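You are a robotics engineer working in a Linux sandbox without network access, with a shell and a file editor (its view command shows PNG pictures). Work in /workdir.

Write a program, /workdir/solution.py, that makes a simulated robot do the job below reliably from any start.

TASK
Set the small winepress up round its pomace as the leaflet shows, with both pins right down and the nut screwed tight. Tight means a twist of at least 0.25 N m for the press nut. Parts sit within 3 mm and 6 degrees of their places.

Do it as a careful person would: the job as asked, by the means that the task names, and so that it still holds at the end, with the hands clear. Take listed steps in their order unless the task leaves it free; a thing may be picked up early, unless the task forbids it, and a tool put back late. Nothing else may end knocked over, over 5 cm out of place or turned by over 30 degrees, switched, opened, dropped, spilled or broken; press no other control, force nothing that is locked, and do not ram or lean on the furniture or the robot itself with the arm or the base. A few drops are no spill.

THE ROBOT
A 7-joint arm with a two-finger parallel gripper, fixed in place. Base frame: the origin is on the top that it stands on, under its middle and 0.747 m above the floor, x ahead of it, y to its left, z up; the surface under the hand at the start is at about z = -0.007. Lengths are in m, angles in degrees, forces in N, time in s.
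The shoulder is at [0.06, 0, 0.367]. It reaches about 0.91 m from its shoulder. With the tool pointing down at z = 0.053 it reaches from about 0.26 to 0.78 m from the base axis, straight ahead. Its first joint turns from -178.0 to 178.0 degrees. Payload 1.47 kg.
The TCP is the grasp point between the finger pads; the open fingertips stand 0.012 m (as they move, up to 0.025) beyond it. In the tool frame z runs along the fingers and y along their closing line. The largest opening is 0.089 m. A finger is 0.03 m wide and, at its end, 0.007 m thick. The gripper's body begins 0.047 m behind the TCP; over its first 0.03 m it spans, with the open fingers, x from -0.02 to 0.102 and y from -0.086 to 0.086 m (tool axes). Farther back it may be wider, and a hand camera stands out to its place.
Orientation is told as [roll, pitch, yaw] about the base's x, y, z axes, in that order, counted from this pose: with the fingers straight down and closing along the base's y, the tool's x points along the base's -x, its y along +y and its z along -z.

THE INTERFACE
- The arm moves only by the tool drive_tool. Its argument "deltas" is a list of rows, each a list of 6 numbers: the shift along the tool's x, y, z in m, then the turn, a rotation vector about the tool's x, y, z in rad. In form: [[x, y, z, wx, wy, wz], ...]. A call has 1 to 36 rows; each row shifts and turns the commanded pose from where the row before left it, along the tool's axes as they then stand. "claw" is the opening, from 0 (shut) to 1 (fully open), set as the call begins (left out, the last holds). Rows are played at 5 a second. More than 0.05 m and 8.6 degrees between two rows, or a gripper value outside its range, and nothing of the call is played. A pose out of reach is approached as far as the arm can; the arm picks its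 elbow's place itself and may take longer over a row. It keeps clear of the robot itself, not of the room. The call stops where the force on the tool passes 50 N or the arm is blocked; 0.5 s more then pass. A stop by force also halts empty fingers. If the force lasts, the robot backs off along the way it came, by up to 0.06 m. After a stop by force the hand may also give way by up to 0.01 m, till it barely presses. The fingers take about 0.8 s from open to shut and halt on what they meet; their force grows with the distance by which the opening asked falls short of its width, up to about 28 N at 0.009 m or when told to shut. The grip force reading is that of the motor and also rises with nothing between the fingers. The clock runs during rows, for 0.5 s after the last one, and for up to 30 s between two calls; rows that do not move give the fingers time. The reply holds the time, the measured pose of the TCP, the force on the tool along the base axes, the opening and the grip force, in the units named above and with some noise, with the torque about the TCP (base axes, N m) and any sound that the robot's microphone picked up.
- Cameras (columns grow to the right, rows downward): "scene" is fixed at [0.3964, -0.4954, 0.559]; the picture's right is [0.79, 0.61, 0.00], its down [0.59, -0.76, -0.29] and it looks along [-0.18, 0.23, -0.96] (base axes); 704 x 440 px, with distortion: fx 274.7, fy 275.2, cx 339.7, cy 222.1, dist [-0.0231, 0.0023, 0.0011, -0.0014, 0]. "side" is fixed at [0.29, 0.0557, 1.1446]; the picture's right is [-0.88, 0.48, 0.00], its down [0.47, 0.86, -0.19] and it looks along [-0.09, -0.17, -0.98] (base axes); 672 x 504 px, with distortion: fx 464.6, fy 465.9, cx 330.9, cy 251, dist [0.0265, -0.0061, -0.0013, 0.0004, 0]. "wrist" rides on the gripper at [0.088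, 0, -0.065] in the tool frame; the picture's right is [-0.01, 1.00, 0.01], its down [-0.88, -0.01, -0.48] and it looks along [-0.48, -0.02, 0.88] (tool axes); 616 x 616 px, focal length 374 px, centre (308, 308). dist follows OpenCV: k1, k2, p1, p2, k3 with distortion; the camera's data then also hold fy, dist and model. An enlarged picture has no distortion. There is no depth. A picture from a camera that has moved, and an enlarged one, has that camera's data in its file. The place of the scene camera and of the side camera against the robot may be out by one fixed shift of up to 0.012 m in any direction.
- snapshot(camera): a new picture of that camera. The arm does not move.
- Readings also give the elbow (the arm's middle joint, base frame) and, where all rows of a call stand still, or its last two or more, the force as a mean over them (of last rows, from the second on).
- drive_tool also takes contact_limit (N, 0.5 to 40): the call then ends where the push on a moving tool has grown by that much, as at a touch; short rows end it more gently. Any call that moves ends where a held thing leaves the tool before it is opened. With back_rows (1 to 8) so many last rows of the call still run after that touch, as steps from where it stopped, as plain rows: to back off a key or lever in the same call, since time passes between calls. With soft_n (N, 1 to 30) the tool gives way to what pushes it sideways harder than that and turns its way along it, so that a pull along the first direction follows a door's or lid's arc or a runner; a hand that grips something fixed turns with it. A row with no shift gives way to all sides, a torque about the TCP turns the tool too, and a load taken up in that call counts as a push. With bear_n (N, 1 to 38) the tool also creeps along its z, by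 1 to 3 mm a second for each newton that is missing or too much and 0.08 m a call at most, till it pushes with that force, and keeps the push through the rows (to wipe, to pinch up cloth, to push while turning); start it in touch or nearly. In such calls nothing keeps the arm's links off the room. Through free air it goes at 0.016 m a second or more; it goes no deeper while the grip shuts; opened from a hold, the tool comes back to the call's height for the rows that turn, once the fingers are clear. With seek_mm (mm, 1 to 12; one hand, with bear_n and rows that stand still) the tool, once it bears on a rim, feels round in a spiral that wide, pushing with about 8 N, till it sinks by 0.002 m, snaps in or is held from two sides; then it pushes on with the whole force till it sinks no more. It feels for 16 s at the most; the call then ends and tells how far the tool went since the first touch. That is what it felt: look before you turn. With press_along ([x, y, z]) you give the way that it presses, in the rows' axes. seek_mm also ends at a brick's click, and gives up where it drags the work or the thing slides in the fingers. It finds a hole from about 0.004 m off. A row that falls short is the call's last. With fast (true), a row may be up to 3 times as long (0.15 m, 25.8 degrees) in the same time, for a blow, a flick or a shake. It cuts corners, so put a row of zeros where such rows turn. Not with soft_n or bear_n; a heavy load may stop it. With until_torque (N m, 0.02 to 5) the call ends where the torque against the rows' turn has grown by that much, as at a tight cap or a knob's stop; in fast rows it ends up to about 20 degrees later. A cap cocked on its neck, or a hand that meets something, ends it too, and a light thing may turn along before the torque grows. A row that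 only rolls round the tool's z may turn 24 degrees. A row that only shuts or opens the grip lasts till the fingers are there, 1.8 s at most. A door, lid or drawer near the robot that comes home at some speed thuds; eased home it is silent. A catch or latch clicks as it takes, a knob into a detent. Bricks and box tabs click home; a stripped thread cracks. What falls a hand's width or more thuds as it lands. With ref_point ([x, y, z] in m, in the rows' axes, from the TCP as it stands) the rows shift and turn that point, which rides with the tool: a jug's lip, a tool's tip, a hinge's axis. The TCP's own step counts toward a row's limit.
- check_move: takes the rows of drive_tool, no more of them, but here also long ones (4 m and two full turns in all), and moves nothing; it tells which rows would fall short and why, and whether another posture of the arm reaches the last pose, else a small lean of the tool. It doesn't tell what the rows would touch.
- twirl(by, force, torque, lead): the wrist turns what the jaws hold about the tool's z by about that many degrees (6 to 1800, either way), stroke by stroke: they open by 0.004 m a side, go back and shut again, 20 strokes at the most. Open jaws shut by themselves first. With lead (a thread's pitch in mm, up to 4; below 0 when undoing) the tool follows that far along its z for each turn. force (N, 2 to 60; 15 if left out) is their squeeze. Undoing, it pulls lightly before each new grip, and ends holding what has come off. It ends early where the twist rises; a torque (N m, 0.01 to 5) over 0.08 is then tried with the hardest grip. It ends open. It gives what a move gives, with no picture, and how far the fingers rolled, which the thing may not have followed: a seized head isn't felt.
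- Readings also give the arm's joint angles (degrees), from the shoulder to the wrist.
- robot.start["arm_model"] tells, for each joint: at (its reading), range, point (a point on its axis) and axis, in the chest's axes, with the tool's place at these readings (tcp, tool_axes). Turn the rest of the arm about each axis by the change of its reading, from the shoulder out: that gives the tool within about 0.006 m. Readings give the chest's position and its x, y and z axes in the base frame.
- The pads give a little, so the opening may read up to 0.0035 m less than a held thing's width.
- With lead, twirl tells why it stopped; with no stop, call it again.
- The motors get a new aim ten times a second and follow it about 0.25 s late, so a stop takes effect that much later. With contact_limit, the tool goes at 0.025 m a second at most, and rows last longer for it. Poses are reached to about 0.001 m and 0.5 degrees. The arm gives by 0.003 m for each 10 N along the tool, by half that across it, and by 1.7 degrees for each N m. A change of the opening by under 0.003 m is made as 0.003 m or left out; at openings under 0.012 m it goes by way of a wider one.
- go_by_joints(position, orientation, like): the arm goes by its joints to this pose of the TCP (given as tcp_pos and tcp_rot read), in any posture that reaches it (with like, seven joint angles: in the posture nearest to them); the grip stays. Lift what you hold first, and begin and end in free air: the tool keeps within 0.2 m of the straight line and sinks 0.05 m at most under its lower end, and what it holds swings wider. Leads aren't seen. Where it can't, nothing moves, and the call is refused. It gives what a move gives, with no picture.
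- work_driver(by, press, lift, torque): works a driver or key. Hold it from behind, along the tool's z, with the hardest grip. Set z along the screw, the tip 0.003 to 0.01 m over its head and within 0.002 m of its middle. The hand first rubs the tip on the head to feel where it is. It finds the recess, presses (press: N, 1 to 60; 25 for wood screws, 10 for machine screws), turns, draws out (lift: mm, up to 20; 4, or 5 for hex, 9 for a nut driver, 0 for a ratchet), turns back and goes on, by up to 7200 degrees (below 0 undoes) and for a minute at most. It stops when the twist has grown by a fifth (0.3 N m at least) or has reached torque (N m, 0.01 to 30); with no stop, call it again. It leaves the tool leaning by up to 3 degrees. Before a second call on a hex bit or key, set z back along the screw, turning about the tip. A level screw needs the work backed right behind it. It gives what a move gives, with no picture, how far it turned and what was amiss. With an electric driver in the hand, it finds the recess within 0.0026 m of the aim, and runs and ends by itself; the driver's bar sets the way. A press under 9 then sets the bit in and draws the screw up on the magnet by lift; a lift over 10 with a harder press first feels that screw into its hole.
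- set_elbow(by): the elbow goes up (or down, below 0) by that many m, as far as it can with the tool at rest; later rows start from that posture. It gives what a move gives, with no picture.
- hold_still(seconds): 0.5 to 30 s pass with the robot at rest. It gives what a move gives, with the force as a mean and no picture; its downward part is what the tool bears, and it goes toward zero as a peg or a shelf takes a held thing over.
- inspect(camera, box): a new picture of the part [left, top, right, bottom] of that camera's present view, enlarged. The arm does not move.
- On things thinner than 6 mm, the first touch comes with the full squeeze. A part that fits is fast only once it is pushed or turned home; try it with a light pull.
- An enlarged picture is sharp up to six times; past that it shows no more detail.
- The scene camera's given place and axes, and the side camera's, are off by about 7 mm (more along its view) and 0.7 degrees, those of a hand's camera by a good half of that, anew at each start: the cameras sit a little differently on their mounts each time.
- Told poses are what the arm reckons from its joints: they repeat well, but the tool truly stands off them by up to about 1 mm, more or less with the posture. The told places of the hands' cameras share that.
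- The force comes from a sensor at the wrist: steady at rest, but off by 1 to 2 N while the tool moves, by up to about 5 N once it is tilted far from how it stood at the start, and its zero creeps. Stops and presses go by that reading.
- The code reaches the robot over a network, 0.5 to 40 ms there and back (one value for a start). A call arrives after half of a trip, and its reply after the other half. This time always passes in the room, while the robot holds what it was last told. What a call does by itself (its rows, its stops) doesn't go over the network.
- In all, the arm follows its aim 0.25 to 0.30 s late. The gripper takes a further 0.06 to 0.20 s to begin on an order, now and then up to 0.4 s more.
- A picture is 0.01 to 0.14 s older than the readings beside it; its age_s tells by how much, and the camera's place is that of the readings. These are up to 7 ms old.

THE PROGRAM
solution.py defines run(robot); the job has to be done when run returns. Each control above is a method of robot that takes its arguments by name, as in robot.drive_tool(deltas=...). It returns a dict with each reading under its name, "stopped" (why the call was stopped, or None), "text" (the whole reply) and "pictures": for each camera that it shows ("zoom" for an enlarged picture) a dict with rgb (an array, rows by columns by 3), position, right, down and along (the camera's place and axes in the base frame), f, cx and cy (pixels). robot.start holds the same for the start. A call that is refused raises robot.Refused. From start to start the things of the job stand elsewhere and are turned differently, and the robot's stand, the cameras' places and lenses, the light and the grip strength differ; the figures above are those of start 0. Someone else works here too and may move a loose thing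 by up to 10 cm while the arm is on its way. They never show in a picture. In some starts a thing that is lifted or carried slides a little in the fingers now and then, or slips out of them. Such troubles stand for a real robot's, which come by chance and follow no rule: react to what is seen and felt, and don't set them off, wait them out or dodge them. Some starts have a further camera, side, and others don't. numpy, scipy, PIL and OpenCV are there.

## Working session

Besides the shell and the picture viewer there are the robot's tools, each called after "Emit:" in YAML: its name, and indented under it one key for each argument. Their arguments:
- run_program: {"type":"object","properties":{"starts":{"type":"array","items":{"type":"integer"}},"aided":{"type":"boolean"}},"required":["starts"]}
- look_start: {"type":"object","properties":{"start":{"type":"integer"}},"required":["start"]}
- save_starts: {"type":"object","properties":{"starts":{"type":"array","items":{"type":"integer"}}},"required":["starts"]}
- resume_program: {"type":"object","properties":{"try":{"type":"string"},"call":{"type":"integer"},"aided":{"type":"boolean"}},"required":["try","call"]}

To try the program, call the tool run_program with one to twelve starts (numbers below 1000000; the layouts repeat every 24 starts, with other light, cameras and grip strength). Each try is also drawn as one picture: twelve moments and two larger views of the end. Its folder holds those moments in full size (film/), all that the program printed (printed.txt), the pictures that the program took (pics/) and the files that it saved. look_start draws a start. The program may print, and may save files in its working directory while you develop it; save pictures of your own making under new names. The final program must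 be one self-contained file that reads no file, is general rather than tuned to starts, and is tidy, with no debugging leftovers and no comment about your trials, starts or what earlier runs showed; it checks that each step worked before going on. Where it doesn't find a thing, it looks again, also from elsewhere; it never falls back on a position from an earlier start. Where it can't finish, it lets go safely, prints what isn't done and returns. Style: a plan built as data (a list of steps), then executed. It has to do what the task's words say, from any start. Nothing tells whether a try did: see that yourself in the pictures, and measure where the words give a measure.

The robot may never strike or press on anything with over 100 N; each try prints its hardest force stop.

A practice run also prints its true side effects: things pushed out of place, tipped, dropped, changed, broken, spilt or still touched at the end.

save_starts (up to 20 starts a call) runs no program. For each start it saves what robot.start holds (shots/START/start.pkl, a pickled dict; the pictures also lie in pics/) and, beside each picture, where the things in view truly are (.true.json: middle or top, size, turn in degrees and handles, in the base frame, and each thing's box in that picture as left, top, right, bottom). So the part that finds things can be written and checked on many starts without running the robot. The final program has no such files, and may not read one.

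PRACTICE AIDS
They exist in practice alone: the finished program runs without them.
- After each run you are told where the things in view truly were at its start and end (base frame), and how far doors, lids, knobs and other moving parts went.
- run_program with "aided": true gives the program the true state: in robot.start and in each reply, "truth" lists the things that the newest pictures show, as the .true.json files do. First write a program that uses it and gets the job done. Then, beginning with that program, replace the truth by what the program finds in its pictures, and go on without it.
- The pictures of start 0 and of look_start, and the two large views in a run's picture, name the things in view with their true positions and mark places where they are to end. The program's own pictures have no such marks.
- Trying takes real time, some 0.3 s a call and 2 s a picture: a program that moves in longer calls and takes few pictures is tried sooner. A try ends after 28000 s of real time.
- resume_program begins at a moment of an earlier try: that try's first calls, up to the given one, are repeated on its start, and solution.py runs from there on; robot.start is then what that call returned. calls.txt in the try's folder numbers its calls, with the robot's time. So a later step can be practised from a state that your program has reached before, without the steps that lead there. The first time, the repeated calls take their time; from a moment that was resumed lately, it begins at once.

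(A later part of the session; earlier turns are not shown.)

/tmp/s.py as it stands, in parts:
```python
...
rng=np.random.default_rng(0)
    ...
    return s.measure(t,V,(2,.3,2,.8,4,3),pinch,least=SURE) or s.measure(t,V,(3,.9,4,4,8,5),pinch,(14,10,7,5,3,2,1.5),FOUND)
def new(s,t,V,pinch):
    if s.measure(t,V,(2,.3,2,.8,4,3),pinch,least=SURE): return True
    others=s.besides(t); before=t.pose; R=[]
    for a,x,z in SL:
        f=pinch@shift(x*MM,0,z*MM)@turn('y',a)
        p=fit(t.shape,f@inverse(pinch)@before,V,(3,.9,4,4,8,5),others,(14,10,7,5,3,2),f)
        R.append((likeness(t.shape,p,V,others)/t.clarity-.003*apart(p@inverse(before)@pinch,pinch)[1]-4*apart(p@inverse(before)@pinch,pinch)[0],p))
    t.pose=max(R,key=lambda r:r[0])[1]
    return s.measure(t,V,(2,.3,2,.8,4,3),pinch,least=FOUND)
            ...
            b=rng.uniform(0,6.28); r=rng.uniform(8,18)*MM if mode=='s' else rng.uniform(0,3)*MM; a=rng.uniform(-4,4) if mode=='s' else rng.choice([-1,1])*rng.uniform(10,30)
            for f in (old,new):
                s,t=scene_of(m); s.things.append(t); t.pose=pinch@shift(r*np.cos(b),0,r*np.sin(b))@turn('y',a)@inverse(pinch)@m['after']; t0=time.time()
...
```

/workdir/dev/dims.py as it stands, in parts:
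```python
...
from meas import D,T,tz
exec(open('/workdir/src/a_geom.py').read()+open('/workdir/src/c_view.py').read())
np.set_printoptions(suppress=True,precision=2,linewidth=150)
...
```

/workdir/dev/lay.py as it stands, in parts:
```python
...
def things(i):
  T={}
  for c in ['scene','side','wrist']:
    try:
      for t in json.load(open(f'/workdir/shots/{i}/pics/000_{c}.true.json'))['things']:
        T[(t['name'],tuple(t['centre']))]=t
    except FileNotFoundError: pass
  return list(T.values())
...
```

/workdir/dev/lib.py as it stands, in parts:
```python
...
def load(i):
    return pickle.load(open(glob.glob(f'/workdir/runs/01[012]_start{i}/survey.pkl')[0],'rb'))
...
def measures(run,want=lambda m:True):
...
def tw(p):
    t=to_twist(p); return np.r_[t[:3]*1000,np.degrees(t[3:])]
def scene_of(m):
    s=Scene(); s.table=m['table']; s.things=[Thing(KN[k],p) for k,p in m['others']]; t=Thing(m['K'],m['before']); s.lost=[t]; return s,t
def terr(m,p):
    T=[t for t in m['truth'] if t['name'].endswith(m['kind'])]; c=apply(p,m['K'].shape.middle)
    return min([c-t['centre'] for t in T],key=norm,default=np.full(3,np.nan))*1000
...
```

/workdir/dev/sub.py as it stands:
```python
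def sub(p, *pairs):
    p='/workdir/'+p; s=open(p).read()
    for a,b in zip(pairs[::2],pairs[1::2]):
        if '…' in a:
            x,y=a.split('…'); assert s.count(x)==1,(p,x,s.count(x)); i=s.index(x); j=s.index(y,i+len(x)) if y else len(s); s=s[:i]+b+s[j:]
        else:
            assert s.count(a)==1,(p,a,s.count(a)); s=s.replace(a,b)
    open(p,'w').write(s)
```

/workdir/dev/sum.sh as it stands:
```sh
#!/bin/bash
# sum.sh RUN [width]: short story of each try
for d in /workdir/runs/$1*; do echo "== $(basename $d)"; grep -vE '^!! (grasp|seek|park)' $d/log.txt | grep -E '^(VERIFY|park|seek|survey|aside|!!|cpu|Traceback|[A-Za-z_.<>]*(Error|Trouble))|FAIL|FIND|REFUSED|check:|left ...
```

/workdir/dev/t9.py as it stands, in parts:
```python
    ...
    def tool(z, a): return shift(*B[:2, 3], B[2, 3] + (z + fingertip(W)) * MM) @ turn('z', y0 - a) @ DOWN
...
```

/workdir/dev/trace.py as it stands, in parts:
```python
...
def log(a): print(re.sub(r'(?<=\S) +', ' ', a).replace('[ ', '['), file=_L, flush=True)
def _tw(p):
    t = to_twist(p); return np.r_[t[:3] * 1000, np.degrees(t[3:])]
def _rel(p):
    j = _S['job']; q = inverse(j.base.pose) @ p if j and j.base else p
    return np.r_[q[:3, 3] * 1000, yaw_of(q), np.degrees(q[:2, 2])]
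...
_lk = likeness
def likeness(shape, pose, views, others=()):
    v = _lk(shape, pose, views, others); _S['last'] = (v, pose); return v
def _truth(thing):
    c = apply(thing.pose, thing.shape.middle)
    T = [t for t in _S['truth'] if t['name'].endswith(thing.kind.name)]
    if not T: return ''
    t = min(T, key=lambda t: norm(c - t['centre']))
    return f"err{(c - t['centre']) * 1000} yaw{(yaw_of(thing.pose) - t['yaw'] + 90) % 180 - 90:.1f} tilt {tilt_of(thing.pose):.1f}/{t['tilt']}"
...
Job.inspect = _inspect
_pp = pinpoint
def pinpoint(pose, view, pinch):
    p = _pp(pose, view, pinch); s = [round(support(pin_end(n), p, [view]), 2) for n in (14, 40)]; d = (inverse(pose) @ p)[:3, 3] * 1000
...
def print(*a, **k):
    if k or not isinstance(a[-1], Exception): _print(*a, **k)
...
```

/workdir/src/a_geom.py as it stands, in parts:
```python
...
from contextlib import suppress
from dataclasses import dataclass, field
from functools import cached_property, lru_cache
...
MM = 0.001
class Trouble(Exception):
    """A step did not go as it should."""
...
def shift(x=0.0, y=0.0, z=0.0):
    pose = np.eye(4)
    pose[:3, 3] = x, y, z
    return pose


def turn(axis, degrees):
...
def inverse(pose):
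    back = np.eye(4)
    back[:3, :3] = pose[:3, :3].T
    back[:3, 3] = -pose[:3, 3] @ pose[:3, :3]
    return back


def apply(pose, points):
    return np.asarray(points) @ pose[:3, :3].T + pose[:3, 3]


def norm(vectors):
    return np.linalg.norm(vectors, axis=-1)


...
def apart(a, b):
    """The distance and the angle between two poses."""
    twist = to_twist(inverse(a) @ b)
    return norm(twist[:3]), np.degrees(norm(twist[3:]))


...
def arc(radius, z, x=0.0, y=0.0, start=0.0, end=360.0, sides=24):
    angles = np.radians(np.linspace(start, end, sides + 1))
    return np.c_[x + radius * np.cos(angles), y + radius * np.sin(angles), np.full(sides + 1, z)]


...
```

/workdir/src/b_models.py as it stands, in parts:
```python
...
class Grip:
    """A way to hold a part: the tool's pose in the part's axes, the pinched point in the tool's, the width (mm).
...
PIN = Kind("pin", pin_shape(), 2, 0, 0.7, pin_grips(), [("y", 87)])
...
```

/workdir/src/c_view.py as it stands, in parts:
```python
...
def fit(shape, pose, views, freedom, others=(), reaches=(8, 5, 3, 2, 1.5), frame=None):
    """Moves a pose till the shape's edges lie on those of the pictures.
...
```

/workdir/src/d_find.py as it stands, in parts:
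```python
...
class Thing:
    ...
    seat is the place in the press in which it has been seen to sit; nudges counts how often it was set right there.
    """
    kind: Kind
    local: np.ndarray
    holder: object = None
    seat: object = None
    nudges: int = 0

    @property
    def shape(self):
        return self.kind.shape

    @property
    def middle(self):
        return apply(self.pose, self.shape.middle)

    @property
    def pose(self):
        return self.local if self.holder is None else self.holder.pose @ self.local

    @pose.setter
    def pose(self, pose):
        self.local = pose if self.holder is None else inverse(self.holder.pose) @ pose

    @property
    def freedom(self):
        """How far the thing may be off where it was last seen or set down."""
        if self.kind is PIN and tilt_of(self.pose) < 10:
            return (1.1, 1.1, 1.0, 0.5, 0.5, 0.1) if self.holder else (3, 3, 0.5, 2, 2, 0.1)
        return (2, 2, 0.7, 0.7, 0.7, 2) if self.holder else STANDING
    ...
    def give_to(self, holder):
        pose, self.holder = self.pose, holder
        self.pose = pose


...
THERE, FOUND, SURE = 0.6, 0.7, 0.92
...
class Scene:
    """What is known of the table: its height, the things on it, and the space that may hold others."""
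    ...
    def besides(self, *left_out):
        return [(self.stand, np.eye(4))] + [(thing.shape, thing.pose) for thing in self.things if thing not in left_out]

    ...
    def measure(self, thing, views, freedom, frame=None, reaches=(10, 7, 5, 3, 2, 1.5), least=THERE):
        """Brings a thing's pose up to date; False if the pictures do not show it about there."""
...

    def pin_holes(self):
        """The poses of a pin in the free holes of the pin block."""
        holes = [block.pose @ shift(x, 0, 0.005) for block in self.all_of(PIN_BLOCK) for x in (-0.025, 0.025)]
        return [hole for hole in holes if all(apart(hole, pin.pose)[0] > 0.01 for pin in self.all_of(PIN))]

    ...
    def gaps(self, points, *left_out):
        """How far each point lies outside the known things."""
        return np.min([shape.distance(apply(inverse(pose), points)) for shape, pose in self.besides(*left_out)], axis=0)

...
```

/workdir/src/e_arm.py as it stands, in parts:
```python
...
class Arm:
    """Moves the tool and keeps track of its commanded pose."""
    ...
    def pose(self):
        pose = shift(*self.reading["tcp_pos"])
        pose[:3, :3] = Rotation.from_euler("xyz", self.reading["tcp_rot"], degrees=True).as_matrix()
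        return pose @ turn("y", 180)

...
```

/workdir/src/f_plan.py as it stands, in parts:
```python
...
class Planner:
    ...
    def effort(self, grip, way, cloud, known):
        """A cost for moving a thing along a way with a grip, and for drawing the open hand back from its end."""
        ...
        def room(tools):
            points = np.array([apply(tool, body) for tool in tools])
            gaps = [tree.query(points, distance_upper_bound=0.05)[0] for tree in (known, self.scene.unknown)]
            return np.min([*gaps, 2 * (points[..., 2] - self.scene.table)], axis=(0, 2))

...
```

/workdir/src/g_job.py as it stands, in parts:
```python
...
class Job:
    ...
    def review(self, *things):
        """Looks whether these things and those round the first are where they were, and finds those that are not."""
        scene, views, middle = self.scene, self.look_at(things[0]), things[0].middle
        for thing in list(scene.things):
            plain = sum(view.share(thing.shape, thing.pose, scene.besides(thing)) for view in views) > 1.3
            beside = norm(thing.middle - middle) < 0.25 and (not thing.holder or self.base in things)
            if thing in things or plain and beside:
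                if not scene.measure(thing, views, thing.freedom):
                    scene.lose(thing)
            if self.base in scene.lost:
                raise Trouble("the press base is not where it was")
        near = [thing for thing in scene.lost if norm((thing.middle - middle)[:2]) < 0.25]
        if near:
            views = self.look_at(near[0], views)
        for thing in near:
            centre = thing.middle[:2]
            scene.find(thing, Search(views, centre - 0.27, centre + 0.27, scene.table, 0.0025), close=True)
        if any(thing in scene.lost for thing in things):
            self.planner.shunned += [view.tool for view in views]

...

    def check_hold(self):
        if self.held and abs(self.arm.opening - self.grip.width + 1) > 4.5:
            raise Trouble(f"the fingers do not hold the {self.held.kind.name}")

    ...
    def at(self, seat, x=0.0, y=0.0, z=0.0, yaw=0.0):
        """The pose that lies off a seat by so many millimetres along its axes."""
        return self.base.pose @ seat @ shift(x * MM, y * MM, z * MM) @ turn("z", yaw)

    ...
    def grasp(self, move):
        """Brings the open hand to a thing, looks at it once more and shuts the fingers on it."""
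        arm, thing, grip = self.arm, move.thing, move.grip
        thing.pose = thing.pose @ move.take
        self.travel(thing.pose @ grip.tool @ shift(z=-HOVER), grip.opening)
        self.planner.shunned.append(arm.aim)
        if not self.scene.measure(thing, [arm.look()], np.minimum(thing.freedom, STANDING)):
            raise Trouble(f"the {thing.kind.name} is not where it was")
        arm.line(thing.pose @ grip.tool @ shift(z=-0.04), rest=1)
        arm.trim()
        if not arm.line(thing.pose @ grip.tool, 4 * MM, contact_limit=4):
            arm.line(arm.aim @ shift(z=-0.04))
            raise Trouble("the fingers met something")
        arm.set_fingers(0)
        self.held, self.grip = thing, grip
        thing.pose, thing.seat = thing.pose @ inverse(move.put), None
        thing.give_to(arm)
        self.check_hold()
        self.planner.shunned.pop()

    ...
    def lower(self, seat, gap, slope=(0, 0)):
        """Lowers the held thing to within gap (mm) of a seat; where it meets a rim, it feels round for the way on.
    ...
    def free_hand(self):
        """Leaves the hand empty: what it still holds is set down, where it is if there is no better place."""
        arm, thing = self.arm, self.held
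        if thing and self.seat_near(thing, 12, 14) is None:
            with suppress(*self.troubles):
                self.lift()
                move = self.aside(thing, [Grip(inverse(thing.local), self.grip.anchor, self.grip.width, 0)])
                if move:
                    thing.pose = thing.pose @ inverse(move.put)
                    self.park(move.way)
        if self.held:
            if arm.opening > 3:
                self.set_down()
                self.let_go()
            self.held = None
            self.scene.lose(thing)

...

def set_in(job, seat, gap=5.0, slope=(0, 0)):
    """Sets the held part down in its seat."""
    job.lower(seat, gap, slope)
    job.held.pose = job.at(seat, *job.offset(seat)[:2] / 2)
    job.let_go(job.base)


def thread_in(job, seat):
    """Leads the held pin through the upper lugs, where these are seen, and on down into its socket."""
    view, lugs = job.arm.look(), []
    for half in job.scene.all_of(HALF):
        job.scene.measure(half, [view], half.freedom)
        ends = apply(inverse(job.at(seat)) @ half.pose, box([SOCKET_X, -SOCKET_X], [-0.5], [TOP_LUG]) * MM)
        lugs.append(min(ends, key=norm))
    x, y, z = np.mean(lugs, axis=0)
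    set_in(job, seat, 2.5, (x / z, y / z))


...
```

```bash
cd /workdir && cat > /tmp/s2.py <<'EOF'
exec(open('/tmp/s.py').read().split('C=Counter()')[0])
for run in sorted(glob.glob('runs/02[56]_*'))[:10]:
    seen=Counter()
    def want(m):
        if not(m['held'] and m['ok'] and m['kind']=='pin'): return False
        seen[m['kind']]+=1; return seen[m['kind']]==2
    for m in measures(run[5:],want):
        pinch=m['V'][0].tool@m['anchor']
        for mode in 'st':
            b=rng.uniform(0,6.28); r=rng.uniform(5,14)*MM if mode=='s' else rng.uniform(0,3)*MM; a=rng.uniform(-4,4) if mode=='s' else rng.choice([-1,1])*rng.uniform(10,30)
            s,t=scene_of(m); s.things.append(t); t.pose=p0=pinch@shift(r*np.cos(b),0,r*np.sin(b))@turn('y',a)@inverse(pinch)@m['after']
            first=s.measure(t,m['V'],(2,.3,2,.8,4,3),pinch,least=SURE); t.pose=p0
            ok=new(s,t,m['V'],pinch); d=lambda p: tw(inverse(pinch)@p@inverse(m['after'])@pinch)[[0,2,4]].round().astype(int)
            print(run[-2:],d(p0),'->',d(t.pose),int(first),int(ok),'%.2f/%.2f'%(likeness(t.shape,t.pose,m['V'],m['O']),m['like']),end=' | ')
        print()
EOF
OMP_NUM_THREADS=1 timeout 570 python3 /tmp/s2.py
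```

```text
51 [-5 -6 -4] -> [-1 -5  0] 1 1 0.75/0.95 | 51 [ 2  0 22] -> [1 0 5] 1 1 0.82/0.95 | 
52 [ -1 -10   3] -> [ 2 -2 -1] 1 1 0.89/0.90 | 52 [ 0  0 27] -> [ 0  0 -2] 0 1 0.88/0.90 | 
53 [11  2 -3] -> [-1  1  1] 0 1 0.89/0.91 | 53 [  1  -1 -18] -> [ 2 -1 -8] 1 1 0.79/0.91 | 
55 [6 1 1] -> [1 0 0] 1 1 0.95/0.94 | 55 [ -1  -1 -18] -> [0 0 0] 1 1 0.95/0.94 | 
56 [14  0  1] -> [14  2 -8] 1 1 0.77/0.95 | 56 [-1 -2 13] -> [-2  2  4] 1 1 0.91/0.95 | 
58 [ -2 -10  -2] -> [-1 -4  1] 1 1 0.82/0.97 | 58 [ -3   0 -29] -> [ -3   0 -28] 1 1 0.71/0.97 | 
61 [-6  8 -1] -> [-4  3  2] 1 1 0.94/0.97 | 61 [-1 -1 28] -> [0 0 0] 0 1 0.97/0.97 | 
74 [ 2 10 -3] -> [ 2 11 -4] 1 1 0.68/0.89 | 74 [  1  -2 -15] -> [ 0  0 -3] 1 1 0.86/0.89 | 
62 [ 4 -4 -1] -> [ 4 -3  1] 1 1 0.83/0.82 | 62 [ 1  1 15] -> [ 0  1 18] 1 1 0.76/0.82 | 
63 [ 8  3 -2] -> [ 6  1 -4] 1 1 0.78/0.98 | 63 [ 1  1 16] -> [ 1 -1  9] 1 1 0.83/0.98 | 
```

```bash
cd /workdir && cat > /tmp/e.py <<'EOF'
exec(open('/workdir/dev/sub.py').read())
sub('src/d_find.py',
'''    def pin_holes(self):''','''    def track(self, thing, view, pinch):
        """Brings up to date how a held thing has slid or swung about the pinch; False if the picture does not show it."""
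        others, local = self.besides(thing), inverse(pinch) @ thing.pose

        def slip(pose):
            distance, angle = apart(pose @ inverse(local), pinch)
            return distance / MM + 0.75 * angle

        if self.measure(thing, [view], PINCHED, pinch, least=SURE) and slip(thing.pose) < 4:
            return True
        poses = [fit(thing.shape, frame @ local, [view], LOOSE, others, (14, 10, 7, 5, 3, 2), frame)
                 for frame in [thing.pose @ inverse(local), *pinch @ SLIPS]]
        thing.pose = max(poses, key=lambda pose: likeness(thing.shape, pose, [view], others) - 0.003 * slip(pose))
        if self.measure(thing, [view], PINCHED, pinch, least=FOUND):
            return True
        thing.pose = pinch @ local
        return False

    def pin_holes(self):''',
'''# The likely errors…class Scene''','''# The likely errors (3 x mm, 3 x degrees) of a thing that stands, lies anyhow, is held fast, has moved in the fingers.
STANDING, FREE = (4, 4, 0.3, 0.1, 0.1, 3), (4, 4, 4, 6, 6, 6)
PINCHED, LOOSE = (2, 0.3, 2, 0.8, 4, 3), (3, 0.9, 4, 4, 8, 5)
# How a thing may have swung or slid between the pads.
SLIPS = np.array([turn("y", angle) for angle in range(-35, 36, 7)]
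                 + [shift(x, 0, z) @ turn("y", angle) for far, angle in ((8, 0), (16, 0), (6, -14), (6, 14))
                    for x, z, _ in arc(far, 0, sides=2 + far // 2)[1:] * MM])


''',
'''        """A pin in its place shows…    def give_to''','''        """A pin is plain to see in the fingers; in its place it shows little but its head, which mirrors the room."""
        if self.kind is PIN and isinstance(self.holder, Arm):
            return 0.92
        return self.kind.clarity * (0.75 if self.kind is PIN and self.seat is not None else 1)

''')
sub('src/g_job.py',
'''            if not (scene.measure(thing, [view], (2, 0.3…                raise Trouble(f"the {thing.kind.name} is not in the fingers''','''            if not scene.track(thing, view, pinch):
''',
'''    def check_hold(self):''','''    @property
    def hold(self):
        """The grip as the held thing now sits in the fingers."""
        return replace(self.grip, tool=inverse(self.held.local), lifts=True)

    def check_room(self, way):
        """Makes sure that the hand still fits along a way, if the held thing has moved in the fingers."""
        distance, angle = apart(self.hold.tool, self.grip.tool)
        if distance > 4 * MM or angle > 5:
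            cloud = self.scene.cloud(self.held)
            if self.planner.effort(self.hold, way, cloud, cKDTree(cloud)) == np.inf:
                raise Trouble(f"the {self.held.kind.name} has slid too far in the fingers")

    def check_hold(self):''',
'''        self.held, self.grip = thing, grip
''','''        self.held, self.grip = thing, replace(grip, tool=move.put @ grip.tool)
''',
'[Grip(inverse(thing.local), self.grip.anchor, self.grip.width, 0)]','[self.hold]',
'''                        raise Trouble("the press base is not where it was")
                    if not free and''','''                        raise Trouble("the press base is not where it was")
                    self.check_room([self.at(seat, *ahead) for ahead in step.way[len(passed):]])
                    if not free and''')
sub('src/a_geom.py','import dataclass, field','import dataclass, field, replace')
EOF
python3 /tmp/e.py; sed -i 's/^def new(s,t,V,pinch):/def new(s,t,V,pinch):\n    A=Arm.__new__(FA); t.give_to(A); return s.track(t,V[0],pinch)/; s/^rng=/class FA(Arm): pose=np.eye(4)\nrng=/; s/for f in (old,new):/for f in (new,):/' /tmp/s.py; OMP_NUM_THREADS=1 timeout 250 python3 /tmp/s2.py; OMP_NUM_THREADS=1 timeout 320 python3 /tmp/s.py 14
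```

```text
51 [-5 -6 -4] -> [0 0 0] 1 1 0.95/0.95 | 51 [ 2  0 22] -> [0 0 0] 1 1 0.95/0.95 | 
52 [ -1 -10   3] -> [ 1 -1 -1] 1 1 0.89/0.90 | 52 [ 0  0 27] -> [-2  1  1] 0 1 0.88/0.90 | 
53 [11  2 -3] -> [0 0 0] 0 1 0.89/0.91 | 53 [  1  -1 -18] -> [1 0 0] 1 1 0.89/0.91 | 
55 [6 1 1] -> [1 0 0] 1 1 0.94/0.94 | 55 [ -1  -1 -18] -> [1 0 0] 1 1 0.94/0.94 | 
56 [14  0  1] -> [-1  1  1] 1 1 0.95/0.95 | 56 [-1 -2 13] -> [ 1 -1  0] 1 1 0.95/0.95 | 
58 [ -2 -10  -2] -> [ 1 -1 -1] 1 1 0.98/0.97 | 58 [ -3   0 -29] -> [0 0 0] 1 1 0.97/0.97 | 
61 [-6  8 -1] -> [0 0 0] 1 1 0.98/0.97 | 61 [-1 -1 28] -> [0 0 0] 0 1 0.97/0.97 | 
74 [ 2 10 -3] -> [-1  1  0] 1 1 0.90/0.89 | 74 [  1  -2 -15] -> [ 1 -1  0] 1 1 0.89/0.89 | 
62 [ 4 -4 -1] -> [ 5 -4  1] 1 1 0.84/0.82 | 62 [ 1  1 15] -> [-2  1  1] 1 1 0.86/0.82 | 
63 [ 8  3 -2] -> [ 1 -1 -1] 1 1 0.98/0.98 | 63 [ 1  1 16] -> [0 0 0] 1 1 0.98/0.98 | 
cage half old: 0 ok 0 fail 0 wrong; new: 28 ok 0 fail 0 wrong;
board old: 0 ok 0 fail 0 wrong; new: 28 ok 0 fail 0 wrong;
plate old: 0 ok 0 fail 0 wrong; new: 28 ok 0 fail 0 wrong;
nut old: 0 ok 0 fail 0 wrong; new: 28 ok 0 fail 0 wrong;
block old: 0 ok 0 fail 0 wrong; new: 28 ok 0 fail 0 wrong;
pin old: 0 ok 0 fail 0 wrong; new: 25 ok 0 fail 3 wrong;
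Counter({'new': 261.0297269821167})
```

```bash
cd /workdir && cat > /tmp/s3.py <<'EOF'
exec(open('/tmp/s.py').read().split('C=Counter()')[0])
n=0
for run in sorted(glob.glob('runs/02[3456]_*')):
    for m in measures(run[5:],lambda m:m.get('held') and not m.get('find') and m['args'][0][0][0]==2 and (not m['ok'] or m['kind']=='pin' and m['like']<.87)):
        pinch=m['V'][0].tool@m['anchor']; s,t=scene_of(m); s.things.append(t)
        if m['kind']=='pin' and s.gaps(t.pose[None,:3,3],t)<.012: continue
        ok=new(s,t,m['V'],pinch); e=terr(m,t.pose); n+=1
        if not ok or norm(e)>2.5: print(run[5:],m['n'],m['kind'],ok,'%.2f/%.2f'%(likeness(t.shape,t.pose,m['V'],m['O']),m['like']),e.round(1),terr(m,m['after']).round(1))
print(n)
EOF
OMP_NUM_THREADS=1 timeout 570 python3 /tmp/s3.py
```

```text
023_start41 152 pin True 0.84/0.71 [-0.4  1.7 -6.1] [ 0.1 -0.1 -0.8]
023_start42 159 pin True 0.86/0.78 [-1.8 -1.  -2.7] [-1.4 -0.8 -2.5]
023_start42 224 pin True 0.94/0.80 [-2.1 -1.6 -2.2] [-0.3 -1.  -0.7]
023_start43 200 pin True 0.78/0.77 [-0.4  2.6  1.6] [-0.2  2.6  1.5]
023_start43 205 pin True 0.79/0.79 [ 0.6 -2.6  1.7] [ 0.7 -3.3  2.2]
023_start43 297 pin True 0.75/0.74 [-0.7  1.5 -5. ] [-0.5  0.9 -1.5]
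023_start45 212 pin True 0.73/0.71 [ 1.  -0.4 -3.3] [ 1.1 -0.6 -3.2]
023_start45 483 nut True 0.75/0.57 [-1.7 -1.8 -1.6] [-0.8  1.  -1.3]
023_start46 234 pin True 0.88/0.20 [ 0.6 -0.5 -5.2] [ 0.3 -1.7 20.7]
023_start46 284 pin True 0.86/0.86 [-0.1  0.5 -5.1] [ 0.5  2.  -2.8]
024_start57 116 pin True 0.76/0.59 [-0.9  1.8  7.7] [-0.1 -0.9  0.5]
024_start59 124 pin True 0.88/0.72 [-1.9  1.3  1.4] [-1.9  1.8  1.4]
024_start59 162 pin True 0.77/0.27 [ 0.6  0.8 -4.2] [ 0.8 -1.2  0.3]
024_start59 166 pin True 0.85/0.85 [ 1.6  1.  -3.7] [ 1.7  1.1 -4. ]
024_start59 170 pin True 0.87/0.85 [ 2.2  0.5 -3.9] [ 2.1  0.6 -4.4]
024_start60 124 pin True 0.84/0.85 [-0.6  0.4 -4.2] [-0.3 -0.3 -2.2]
024_start67 170 pin True 0.73/0.71 [ 0.1 -2.2 -8.8] [ 0.2  0.5 -0.6]
025_start52 144 pin True 0.77/0.84 [ 1.3 -4.1  2.3] [ 0.6 -0.6  0.2]
025_start52 452 block True 0.85/0.91 [-2.4  3.2  0.7] [-0.5  0.2 -0.1]
025_start52 455 block True 0.87/0.86 [0.3 4.7 1. ] [0.3 4.6 0.4]
025_start58 161 pin True 0.88/0.86 [ 0.5 -1.7 -2.8] [-0.1 -1.3 -0.1]
025_start58 170 pin True 0.87/0.84 [-0.6 -0.2 -3.3] [-0.4 -0.5 -1.1]
025_start61 179 pin True 0.87/0.83 [-2.2 -3.7 -0.6] [-0.5 -0.8 -0.6]
026_start62 162 pin True 0.79/0.77 [ 3.7 -4.8 -1. ] [ 0.2 -0.6 -0.6]
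026_start65 157 pin True 0.66/0.65 [-0.1  0.6 -2.4] [ 0.   0.2 -1.2]
026_start66 180 pin True 0.86/0.86 [-0.6 -2.7 -0.5] [-0.6 -2.7 -0.5]
026_start71 175 pin True 0.86/0.86 [ 2.2  0.5 -1.8] [ 2.2  0.5 -1.8]
026_start71 760 nut True 0.74/0.73 [ 0.3  1.1 -2.3] [ 0.8  0.3 -1.5]
78
```

```bash
cd /workdir && cat > /tmp/s4.py <<'EOF'
exec(open('/tmp/s.py').read().split('C=Counter()')[0])
D=[]
def cands(m,p0,tag):
    pinch=m['V'][0].tool@m['anchor']; s,t=scene_of(m); s.things.append(t); t.pose=p0; t.give_to(Arm.__new__(FA)); O=s.besides(t); local=inverse(pinch)@p0
    if m['kind']=='pin' and s.gaps(m['after'][None,:3,3],t)<.012: return
    s.measure(t,m['V'],PINCHED,pinch,least=-1)
    P=[t.pose]+[fit(t.shape,f@local,m['V'],LOOSE,O,(14,10,7,5,3,2,1.5),f) for f in [t.pose@inverse(local),*pinch@SLIPS]]
    Q=np.array([[0,0,0],t.shape.middle*[1,1,2]])
    D.append((m['kind'],tag,np.array([[likeness(t.shape,p,m['V'],O)/t.clarity,*np.array(apart(p@inverse(local),pinch))*[1000,1],norm(terr(m,p)) if tag=='real' else 1000*norm(apply(p,Q)-apply(m['after'],Q)).max()] for p in P])))
for run in sorted(glob.glob('runs/02[456]_*')):
    for m in measures(run[5:],lambda m:m.get('held') and not m.get('find') and m['args'][0][0][0]==2 and (not m['ok'] or m['kind']=='pin' and m['like']<.87)): cands(m,m['before'],'real')
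for run in sorted(glob.glob('runs/02[56]_*'))[:14]:
    seen=Counter()
    def want(m):
        if not(m['held'] and m['ok']): return False
        seen[m['kind']]+=1; return seen[m['kind']]==2
    for m in measures(run[5:],want):
        pinch=m['V'][0].tool@m['anchor']
        for mode in 'st':
            b=rng.uniform(0,6.28); r=rng.uniform(4,17)*MM if mode=='s' else rng.uniform(0,2)*MM; a=rng.uniform(-2,2) if mode=='s' else rng.choice([-1,1])*rng.uniform(6,30)
            cands(m,pinch@shift(r*np.cos(b),0,r*np.sin(b))@turn('y',a)@inverse(pinch)@m['after'],mode)
pickle.dump(D,open('/tmp/D.pkl','wb'))
EOF
cat > /tmp/s5.py <<'EOF'
import pickle,numpy as np,collections
D=pickle.load(open('/tmp/D.pkl','rb'))
for k,cap,b in [(.003,1,0),(.008,.1,0),(.015,.1,0),(.015,.15,0),(.025,.12,0),(.025,.18,0),(.015,.1,.03),(.008,.08,.05),(.003,.08,.08),(.003,.08,.12)]:
    C=collections.Counter(); N=collections.Counter()
    for kind,tag,R in D:
        m=R[:,0]-np.minimum(k*R[:,1],cap)-.002*R[:,2]; m[0]+=b
        i=0 if R[0,0]>.92 and R[0,1]+.75*R[0,2]<4 else m.argmax(); key=(kind=='pin' and 'pin' or 'oth')+'-'+tag; N[key]+=1; C[key]+=R[i,3]>3
    print(k,cap,b,*[f'{n} {C[n]}/{N[n]}' for n in sorted(N)])
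EOF
OMP_NUM_THREADS=1 timeout 575 python3 /tmp/s4.py; python3 /tmp/s5.py
```

```text
0.003 1 0 oth-real 1/24 oth-s 0/70 oth-t 0/70 pin-real 8/34 pin-s 5/14 pin-t 1/14
0.008 0.1 0 oth-real 1/24 oth-s 0/70 oth-t 0/70 pin-real 9/34 pin-s 5/14 pin-t 1/14
0.015 0.1 0 oth-real 1/24 oth-s 0/70 oth-t 0/70 pin-real 7/34 pin-s 6/14 pin-t 1/14
0.015 0.15 0 oth-real 1/24 oth-s 0/70 oth-t 0/70 pin-real 7/34 pin-s 6/14 pin-t 1/14
0.025 0.12 0 oth-real 1/24 oth-s 0/70 oth-t 0/70 pin-real 6/34 pin-s 6/14 pin-t 1/14
0.025 0.18 0 oth-real 1/24 oth-s 0/70 oth-t 0/70 pin-real 6/34 pin-s 6/14 pin-t 1/14
0.015 0.1 0.03 oth-real 2/24 oth-s 0/70 oth-t 0/70 pin-real 6/34 pin-s 5/14 pin-t 1/14
0.008 0.08 0.05 oth-real 2/24 oth-s 0/70 oth-t 0/70 pin-real 7/34 pin-s 5/14 pin-t 2/14
0.003 0.08 0.08 oth-real 2/24 oth-s 0/70 oth-t 0/70 pin-real 6/34 pin-s 5/14 pin-t 2/14
0.003 0.08 0.12 oth-real 3/24 oth-s 0/70 oth-t 3/70 pin-real 6/34 pin-s 5/14 pin-t 2/14
```

```bash
cd /workdir && cat > /tmp/e.py <<'EOF'
exec(open('/workdir/dev/sub.py').read())
sub('src/d_find.py',
'''    def track(self…    def pin_holes''','''    def track(self, thing, view, pinch):
        """Brings up to date how a held thing has slid or swung about the pinch; False if it is not to be seen."""
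        others, local = self.besides(thing), inverse(pinch) @ thing.pose

        def merit(pose):
            distance, angle = apart(pose @ inverse(local), pinch)
            return likeness(thing.shape, pose, [view], others) / thing.clarity - min(20 * distance, 0.12) - angle / 500

        sure = self.measure(thing, [view], PINCHED, pinch, least=SURE)
        if sure and np.less(apart(thing.pose @ inverse(local), pinch), (2.5 * MM, 3)).all():
            return True
        self.measure(thing, [view], PINCHED, pinch)
        poses = [fit(thing.shape, frame @ local, [view], LOOSE, others, (14, 10, 7, 5, 3, 2, 1.5), frame)
                 for frame in [thing.pose @ inverse(local), *pinch @ SLIPS]]
        best = max(thing.pose, *poses, key=merit)
        if merit(best) > THERE:
            thing.pose = best
        return merit(best) > THERE

''')
sub('src/g_job.py','def set_in(job, seat, gap=5.0, slope=(0, 0)):','def set_in(job, seat, slope=(0, 0)):','job.lower(seat, gap, slope)','job.lower(seat, 5, slope)','set_in(job, seat, 2.5, (x','set_in(job, seat, (x')
sub('dev/trace.py','_pp = pinpoint\n','''_tk = Scene.track
def _track(s, thing, view, pinch):
    before = thing.pose; t0 = time.process_time(); ok = _tk(s, thing, view, pinch); d = _tw(inverse(pinch) @ thing.pose @ inverse(before) @ pinch)
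    if not ok or norm(d[:3]) > 2.5 or norm(d[3:]) > 3: log(f"SLID{_S['pic']} {thing.kind.name} {'' if ok else 'FAIL'} {norm(d[:3]):.0f}mm {norm(d[3:]):.0f}deg {_lk(thing.shape, thing.pose, [view], s.besides(thing)):.2f} e{_truth(thing)[3:].split(' yaw')[0]}")
    return ok
Scene.track = _track
_pp = pinpoint
''')
EOF
python3 /tmp/e.py; sed -i 's/(VERIFY|park/(VERIFY|SLID|park/; s/held. FAIL 0.\[5-9\]/held. FAIL/' dev/sum.sh; dev/build.sh dev/trace.py; awk 'length>120{print FILENAME":"FNR":"$0}' src/*.py; OMP_NUM_THREADS=1 timeout 320 python3 /tmp/s.py 3
```

```text
cage half old: 0 ok 0 fail 0 wrong; new: 6 ok 0 fail 0 wrong;
board old: 0 ok 0 fail 0 wrong; new: 6 ok 0 fail 0 wrong;
plate old: 0 ok 0 fail 0 wrong; new: 6 ok 0 fail 0 wrong;
nut old: 0 ok 0 fail 0 wrong; new: 6 ok 0 fail 0 wrong;
block old: 0 ok 0 fail 0 wrong; new: 6 ok 0 fail 0 wrong;
pin old: 0 ok 0 fail 0 wrong; new: 4 ok 0 fail 2 wrong;
Counter({'new': 64.26006031036377})
```

```bash
cd /workdir && cat > /tmp/e.py <<'EOF'
exec(open('/workdir/dev/sub.py').read())
sub('src/d_find.py',
'''        def merit(pose):…    def pin_holes''','''        def slip(pose):
            return apart(pose @ inverse(local), pinch)

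        def merit(pose):
            distance, angle = slip(pose)
            return likeness(thing.shape, pose, [view], others) / thing.clarity - min(20 * distance, 0.12) - angle / 500

        self.measure(thing, [view], PINCHED, pinch)
        if merit(thing.pose) < SURE or np.greater(slip(thing.pose), (2.5 * MM, 3)).any():
            poses = [fit(thing.shape, frame @ local, [view], LOOSE, others, (14, 10, 7, 5, 3, 2, 1.5), frame)
                     for frame in [thing.pose @ inverse(local), *pinch @ SLIPS]]
            thing.pose = max(thing.pose, *poses, key=lambda pose: max(merit(pose), THERE))
        return merit(thing.pose) > THERE

''')
EOF
python3 /tmp/e.py; dev/build.sh dev/trace.py; OMP_NUM_THREADS=1 timeout 320 python3 /tmp/s.py 1
```

```text
cage half old: 0 ok 0 fail 0 wrong; new: 2 ok 0 fail 0 wrong;
board old: 0 ok 0 fail 0 wrong; new: 2 ok 0 fail 0 wrong;
plate old: 0 ok 0 fail 0 wrong; new: 2 ok 0 fail 0 wrong;
nut old: 0 ok 0 fail 0 wrong; new: 2 ok 0 fail 0 wrong;
block old: 0 ok 0 fail 0 wrong; new: 2 ok 0 fail 0 wrong;
pin old: 0 ok 0 fail 0 wrong; new: 2 ok 0 fail 0 wrong;
Counter({'new': 18.39196252822876})
```

Emit:
run_program:
  starts: [71,72,75,76,77,79,80,81,82]
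  aided: true

```text
start 71: the program ran to its end; ended at 980 s after 572 calls; force stops 0; side effects: none; picture: runs/027_start71/film.png
truly, at the start (base frame, m): press base middle [0.238, -0.227, 0.109], turned -138.0 degrees; cage half middle [0.479, -0.065, 0.055], turned 138.0 degrees; cage half middle [0.134, -0.424, 0.055], turned 56.0 degrees; locking pin middle [0.015, -0.521, 0.064], turned -127.0 degrees; locking pin middle [0.034, -0.567, 0.064], turned -176.0 degrees; half-moon board middle [0.247, 0.028, 0.022], turned -140.0 degrees; press block middle [0.422, 0.122, 0.017], turned -34.0 degrees; half-moon board middle [-0.09, -0.366, 0.022], turned -164.0 degrees; press block middle [0.635, 0.045, 0.017], turned 93.0 degrees; pressure plate middle [0.005, -0.238, 0.014], turned 143.0 degrees; press nut middle [0.338, 0.155, 0.015], turned -123.0 degrees; pin block middle [0.025, -0.545, 0.02], turned -72.0 degrees
truly, at the end (base frame, m): press base middle [0.238, -0.227, 0.109], turned -138.0 degrees; cage half middle [0.251, -0.241, 0.1], turned 42.0 degrees; cage half middle [0.209, -0.193, 0.1], turned -139.0 degrees; locking pin middle [0.293, -0.161, 0.107], turned 136.0 degrees; locking pin middle [0.167, -0.274, 0.107], turned 14.0 degrees; half-moon board middle [0.211, -0.196, 0.142], turned -138.0 degrees; press block middle [0.251, -0.2, 0.152], turned 42.0 degrees; half-moon board middle [0.25, -0.24, 0.142], turned 42.0 degrees; press block middle [0.209, -0.236, 0.152], turned -138.0 degrees; pressure plate middle [0.23, -0.219, 0.183], turned -157.0 degrees; press nut middle [0.23, -0.217, 0.212], turned 109.0 degrees
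The press is set up and its nut is tight.

start 72: the program ran to its end; ended at 1290 s after 745 calls; force stops 0; side effects: none; picture: runs/027_start72/film.png
truly, at the start (base frame, m): press base middle [0.287, -0.289, 0.102], turned -113.0 degrees; cage half middle [0.396, -0.005, 0.048], turned -97.0 degrees; cage half middle [0.296, -0.518, 0.048], turned 80.0 degrees; locking pin middle [0.208, -0.658, 0.058], turned -140.0 degrees; locking pin middle [0.241, -0.696, 0.058], turned -141.0 degrees; half-moon board middle [0.278, -0.067, 0.016], turned -95.0 degrees; press block middle [0.509, 0.072, 0.01], turned 16.0 degrees; half-moon board middle [0.26, 0.059, 0.016], turned 158.0 degrees; press block middle [0.301, 0.266, 0.01], turned 32.0 degrees; pressure plate middle [-0.004, -0.359, 0.007], turned 171.0 degrees; press nut middle [0.056, -0.479, 0.008], turned -6.0 degrees; apple juice bottle middle [0.68, 0.144, 0.148], turned -51.0 degrees
truly, at the end (base frame, m): press base middle [0.287, -0.289, 0.102], turned -113.0 degrees; cage half middle [0.306, -0.295, 0.093], turned 67.0 degrees; cage half middle [0.248, -0.271, 0.093], turned -113.0 degrees; locking pin middle [0.243, -0.361, 0.1], turned -143.0 degrees; locking pin middle [0.31, -0.204, 0.1], turned 95.0 degrees; half-moon board middle [0.249, -0.272, 0.136], turned -113.0 degrees; press block middle [0.509, 0.072, 0.01], turned 16.0 degrees; half-moon board middle [0.302, -0.296, 0.136], turned 67.0 degrees; press block middle [0.301, 0.266, 0.01], turned 32.0 degrees; pressure plate middle [-0.004, -0.359, 0.007], turned 171.0 degrees; press nut middle [0.056, -0.479, 0.008], turned -6.0 degrees; leaflet middle [0.519, -0.356, 0.126], turned -95.0 degrees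; pin block middle [0.225, -0.678, 0.013], turned -50.0 degrees
Not done: blocks, plate, nut

start 75: the program ran to its end; ended at 1183 s after 736 calls; force stops 0; side effects: none; picture: runs/027_start75/film.png
truly, at the start (base frame, m): press base middle [0.323, -0.071, 0.101], turned -100.0 degrees; cage half middle [0.448, 0.159, 0.047], turned -110.0 degrees; cage half middle [0.353, -0.277, 0.047], turned -154.0 degrees; locking pin middle [0.398, -0.442, 0.056], turned -104.0 degrees; locking pin middle [0.444, -0.432, 0.056], turned -97.0 degrees; half-moon board middle [0.293, 0.187, 0.014], turned -138.0 degrees; press block middle [0.503, 0.448, 0.009], turned -86.0 degrees; half-moon board middle [0.168, -0.414, 0.014], turned -171.0 degrees; press block middle [0.334, 0.311, 0.009], turned 170.0 degrees; pressure plate middle [0.081, -0.214, 0.006], turned 61.0 degrees; press nut middle [0.123, 0.268, 0.007], turned 97.0 degrees
truly, at the end (base frame, m): press base middle [0.371, -0.094, 0.101], turned -100.0 degrees; cage half middle [0.391, -0.098, 0.092], turned 80.0 degrees; cage half middle [0.514, 0.277, 0.047], turned -109.0 degrees; locking pin middle [0.398, -0.442, 0.056], turned -104.0 degrees; locking pin middle [0.444, -0.432, 0.056], turned -97.0 degrees; half-moon board middle [0.293, 0.187, 0.014], turned -138.0 degrees; press block middle [0.503, 0.448, 0.009], turned -86.0 degrees; half-moon board middle [0.168, -0.414, 0.014], turned -171.0 degrees; press block middle [0.334, 0.311, 0.009], turned 170.0 degrees; pressure plate middle [0.081, -0.214, 0.006], turned 61.0 degrees; press nut middle [0.123, 0.268, 0.007], turned 97.0 degrees; apple juice bottle middle [0.665, 0.427, 0.147], turned -138.0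 degrees
Not done: cage halves, pins, boards, blocks, plate, nut

start 76: the program ran to its end; ended at 1164 s after 701 calls; force stops 0; side effects: none; picture: runs/027_start76/film.png
truly, at the start (base frame, m): press base middle [0.324, -0.03, 0.102], turned -80.0 degrees; cage half middle [0.439, 0.282, 0.048], turned -175.0 degrees; cage half middle [0.507, -0.361, 0.048], turned 15.0 degrees; locking pin middle [0.284, -0.393, 0.057], turned -140.0 degrees; locking pin middle [0.317, -0.433, 0.057], turned -95.0 degrees; half-moon board middle [0.158, 0.138, 0.015], turned -85.0 degrees; press block middle [0.3, 0.337, 0.01], turned -62.0 degrees; half-moon board middle [0.072, -0.255, 0.015], turned -167.0 degrees; press block middle [0.416, 0.392, 0.01], turned 179.0 degrees; pressure plate middle [0.257, -0.242, 0.007], turned -84.0 degrees; press nut middle [0.16, 0.265, 0.008], turned 38.0 degrees; pin block middle [0.301, -0.413, 0.013], turned -50.0 degrees; leaflet middle [0.564, -0.071, 0.125], turned -92.0 degrees
truly, at the end (base frame, m): press base middle [0.324, -0.03, 0.102], turned -80.0 degrees; cage half middle [0.281, -0.037, 0.093], turned -80.0 degrees; cage half middle [0.343, -0.026, 0.093], turned 100.0 degrees; locking pin middle [0.327, -0.115, 0.1], turned -38.0 degrees; locking pin middle [0.296, 0.052, 0.1], turned 172.0 degrees; half-moon board middle [0.342, -0.027, 0.135], turned 99.0 degrees; press block middle [0.308, -0.004, 0.146], turned 100.0 degrees; half-moon board middle [0.284, -0.037, 0.135], turned -80.0 degrees; press block middle [0.317, -0.059, 0.146], turned 100.0 degrees; pressure plate middle [0.313, -0.032, 0.177], turned -92.0 degrees; press nut middle [0.312, -0.032, 0.206],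 turned -44.0 degrees; leaflet middle [0.564, -0.071, 0.125], turned -92.0 degrees
The press is set up and its nut is tight.

start 77: the program ran to its end; ended at 999 s after 584 calls; force stops 0; side effects: none; picture: runs/027_start77/film.png
truly, at the start (base frame, m): press base middle [0.329, -0.22, 0.108], turned -77.0 degrees; cage half middle [0.389, 0.119, 0.054], turned 2.0 degrees; cage half middle [0.372, -0.474, 0.054], turned -61.0 degrees; locking pin middle [0.213, -0.663, 0.063], turned -82.0 degrees; locking pin middle [0.264, -0.658, 0.063], turned -53.0 degrees; half-moon board middle [0.352, -0.012, 0.021], turned 133.0 degrees; press block middle [0.172, 0.303, 0.016], turned -119.0 degrees; half-moon board middle [0.18, 0.112, 0.021], turned -133.0 degrees; press block middle [0.413, 0.253, 0.016], turned -139.0 degrees; pressure plate middle [0.018, -0.403, 0.013], turned -166.0 degrees; press nut middle [0.178, -0.523, 0.014], turned -120.0 degrees; leaflet middle [0.654, -0.199, 0.131], turned -81.0 degrees
truly, at the end (base frame, m): press base middle [0.329, -0.22, 0.108], turned -77.0 degrees; cage half middle [0.348, -0.214, 0.099], turned 103.0 degrees; cage half middle [0.286, -0.229, 0.099], turned -77.0 degrees; locking pin middle [0.336, -0.304, 0.106], turned -171.0 degrees; locking pin middle [0.298, -0.139, 0.106], turned 50.0 degrees; half-moon board middle [0.346, -0.216, 0.141], turned 103.0 degrees; press block middle [0.323, -0.252, 0.152], turned 103.0 degrees; half-moon board middle [0.288, -0.23, 0.141], turned -77.0 degrees; press block middle [0.31, -0.194, 0.152], turned -77.0 degrees; pressure plate middle [0.317, -0.222, 0.183], turned -93.0 degrees; press nut middle [0.317, -0.222, 0.212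], turned -130.0 degrees
The press is set up and its nut is tight.

start 79: the program ran to its end; ended at 1045 s after 628 calls; force stops 0; side effects: none; picture: runs/027_start79/film.png
truly, at the start (base frame, m): press base middle [0.284, 0.018, 0.101], turned -68.0 degrees; cage half middle [0.352, 0.346, 0.047], turned -121.0 degrees; cage half middle [0.423, -0.265, 0.047], turned 112.0 degrees; locking pin middle [0.303, -0.436, 0.056], turned -99.0 degrees; locking pin middle [0.355, -0.446, 0.056], turned -135.0 degrees; half-moon board middle [0.26, -0.297, 0.014], turned 107.0 degrees; press block middle [0.053, 0.448, 0.009], turned -1.0 degrees; half-moon board middle [0.326, 0.19, 0.014], turned -178.0 degrees; press block middle [0.301, 0.517, 0.009], turned 63.0 degrees; pressure plate middle [0.121, -0.217, 0.006], turned -93.0 degrees; press nut middle [0.101, 0.297, 0.007], turned -96.0 degrees; apple juice bottle middle [0.65, 0.474, 0.147], turned -127.0 degrees
truly, at the end (base frame, m): press base middle [0.284, 0.018, 0.101], turned -68.0 degrees; cage half middle [0.243, 0.003, 0.092], turned -68.0 degrees; cage half middle [0.302, 0.026, 0.092], turned 112.0 degrees; locking pin middle [0.241, 0.093, 0.099], turned 172.0 degrees; locking pin middle [0.304, -0.064, 0.099], turned -15.0 degrees; half-moon board middle [0.245, 0.0, 0.134], turned -67.0 degrees; press block middle [0.284, -0.013, 0.144], turned -68.0 degrees; half-moon board middle [0.298, 0.024, 0.134], turned 112.0 degrees; press block middle [0.262, 0.04, 0.145], turned -68.0 degrees; pressure plate middle [0.273, 0.014, 0.175], turned 45.0 degrees; press nut middle [0.273, 0.014, 0.204], turned 127.0 degrees
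The press is set up and its nut is tight.

start 80: the program ran to its end; ended at 1071 s after 643 calls; force stops 0; side effects: none; picture: runs/027_start80/film.png
truly, at the start (base frame, m): press base middle [0.29, -0.138, 0.102], turned -85.0 degrees; cage half middle [0.449, 0.155, 0.048], turned 5.0 degrees; cage half middle [0.439, -0.447, 0.048], turned -15.0 degrees; locking pin middle [0.389, -0.553, 0.058], turned -93.0 degrees; locking pin middle [0.439, -0.564, 0.058], turned -58.0 degrees; half-moon board middle [0.286, -0.374, 0.016], turned 169.0 degrees; press block middle [0.332, 0.386, 0.01], turned -51.0 degrees; half-moon board middle [0.178, 0.207, 0.016], turned -139.0 degrees; press block middle [0.296, 0.191, 0.01], turned -40.0 degrees; pressure plate middle [0.1, -0.323, 0.007], turned -5.0 degrees; press nut middle [0.239, 0.085, 0.008], turned -111.0 degrees; pin block middle [0.414, -0.559, 0.013], turned -12.0 degrees; leaflet middle [0.66, -0.129, 0.126], turned -88.0 degrees
truly, at the end (base frame, m): press base middle [0.29, -0.138, 0.102], turned -85.0 degrees; cage half middle [0.246, -0.142, 0.093], turned -85.0 degrees; cage half middle [0.309, -0.136, 0.093], turned 95.0 degrees; locking pin middle [0.27, -0.054, 0.1], turned 154.0 degrees; locking pin middle [0.285, -0.224, 0.1], turned 44.0 degrees; half-moon board middle [0.306, -0.136, 0.136], turned 95.0 degrees; press block middle [0.28, -0.168, 0.146], turned 95.0 degrees; half-moon board middle [0.248, -0.142, 0.136], turned -83.0 degrees; press block middle [0.275, -0.112, 0.146], turned -84.0 degrees; pressure plate middle [0.278, -0.139, 0.177], turned 91.0 degrees; press nut middle [0.277, -0.139, 0.206], turned 45.0 degrees
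The press is set up and its nut is tight.

start 81: the program ran to its end; ended at 1110 s after 670 calls; force stops 0; side effects: none; picture: runs/027_start81/film.png
truly, at the start (base frame, m): press base middle [0.29, -0.355, 0.101], turned -92.0 degrees; cage half middle [0.355, -0.131, 0.047], turned -75.0 degrees; cage half middle [0.425, -0.592, 0.047], turned 84.0 degrees; locking pin middle [0.331, -0.779, 0.057], turned -83.0 degrees; locking pin middle [0.383, -0.779, 0.057], turned -142.0 degrees; half-moon board middle [0.227, -0.155, 0.015], turned -84.0 degrees; press block middle [0.313, 0.082, 0.009], turned -165.0 degrees; half-moon board middle [0.204, 0.013, 0.015], turned -40.0 degrees; press block middle [0.524, 0.124, 0.009], turned -11.0 degrees; pressure plate middle [0.198, -0.524, 0.006], turned -104.0 degrees; press nut middle [0.163, -0.697, 0.007], turned 135.0 degrees; apple juice bottle middle [0.727, 0.106, 0.147], turned -56.0 degrees
truly, at the end (base frame, m): press base middle [0.291, -0.356, 0.101], turned -92.0 degrees; cage half middle [0.309, -0.359, 0.092], turned 88.0 degrees; cage half middle [0.247, -0.355, 0.092], turned -92.0 degrees; locking pin middle [0.281, -0.272, 0.099], turned -62.0 degrees; locking pin middle [0.272, -0.447, 0.101], turned -31.0 degrees; half-moon board middle [0.306, -0.357, 0.135], turned 89.0 degrees; press block middle [0.279, -0.327, 0.145], turned -92.0 degrees; half-moon board middle [0.249, -0.355, 0.135], turned -91.0 degrees; press block middle [0.278, -0.383, 0.145], turned 89.0 degrees; pressure plate middle [0.278, -0.356, 0.176], turned -178.0 degrees; press nut middle [0.278, -0.355, 0.205], turned 36.0 degrees; leaflet middle [0.605, -0.409, 0.125], turned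 -86.0 degrees
The press is set up and its nut is tight.

start 82: the program ran to its end; ended at 1130 s after 703 calls; force stops 0; side effects: none; picture: runs/027_start82/film.png
truly, at the start (base frame, m): press base middle [0.442, 0.058, 0.106], turned -27.0 degrees; cage half middle [0.315, 0.279, 0.052], turned 13.0 degrees; cage half middle [0.692, -0.067, 0.052], turned 106.0 degrees; locking pin middle [0.843, -0.169, 0.061], turned -39.0 degrees; locking pin middle [0.844, -0.122, 0.061], turned -2.0 degrees; half-moon board middle [0.197, 0.027, 0.019], turned -52.0 degrees; press block middle [0.178, 0.338, 0.014], turned 163.0 degrees; half-moon board middle [0.027, 0.266, 0.019], turned -140.0 degrees; press block middle [0.153, 0.469, 0.014], turned 44.0 degrees; pressure plate middle [0.53, -0.131, 0.011], turned 128.0 degrees; press nut middle [0.497, -0.299, 0.012], turned 29.0 degrees
truly, at the end (base frame, m): press base middle [0.443, 0.058, 0.106], turned -27.0 degrees; cage half middle [0.421, 0.019, 0.097], turned -27.0 degrees; cage half middle [0.45, 0.075, 0.097], turned 153.0 degrees; locking pin middle [0.512, 0.009, 0.104], turned 162.0 degrees; locking pin middle [0.36, 0.086, 0.104], turned 64.0 degrees; half-moon board middle [0.45, 0.074, 0.139], turned 152.0 degrees; press block middle [0.462, 0.035, 0.15], turned 153.0 degrees; half-moon board middle [0.424, 0.021, 0.139], turned -27.0 degrees; press block middle [0.411, 0.061, 0.15], turned 153.0 degrees; pressure plate middle [0.437, 0.046, 0.181], turned 104.0 degrees; press nut middle [0.437, 0.047, 0.21], turned -51.0 degrees
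The press is set up and its nut is tight.
```

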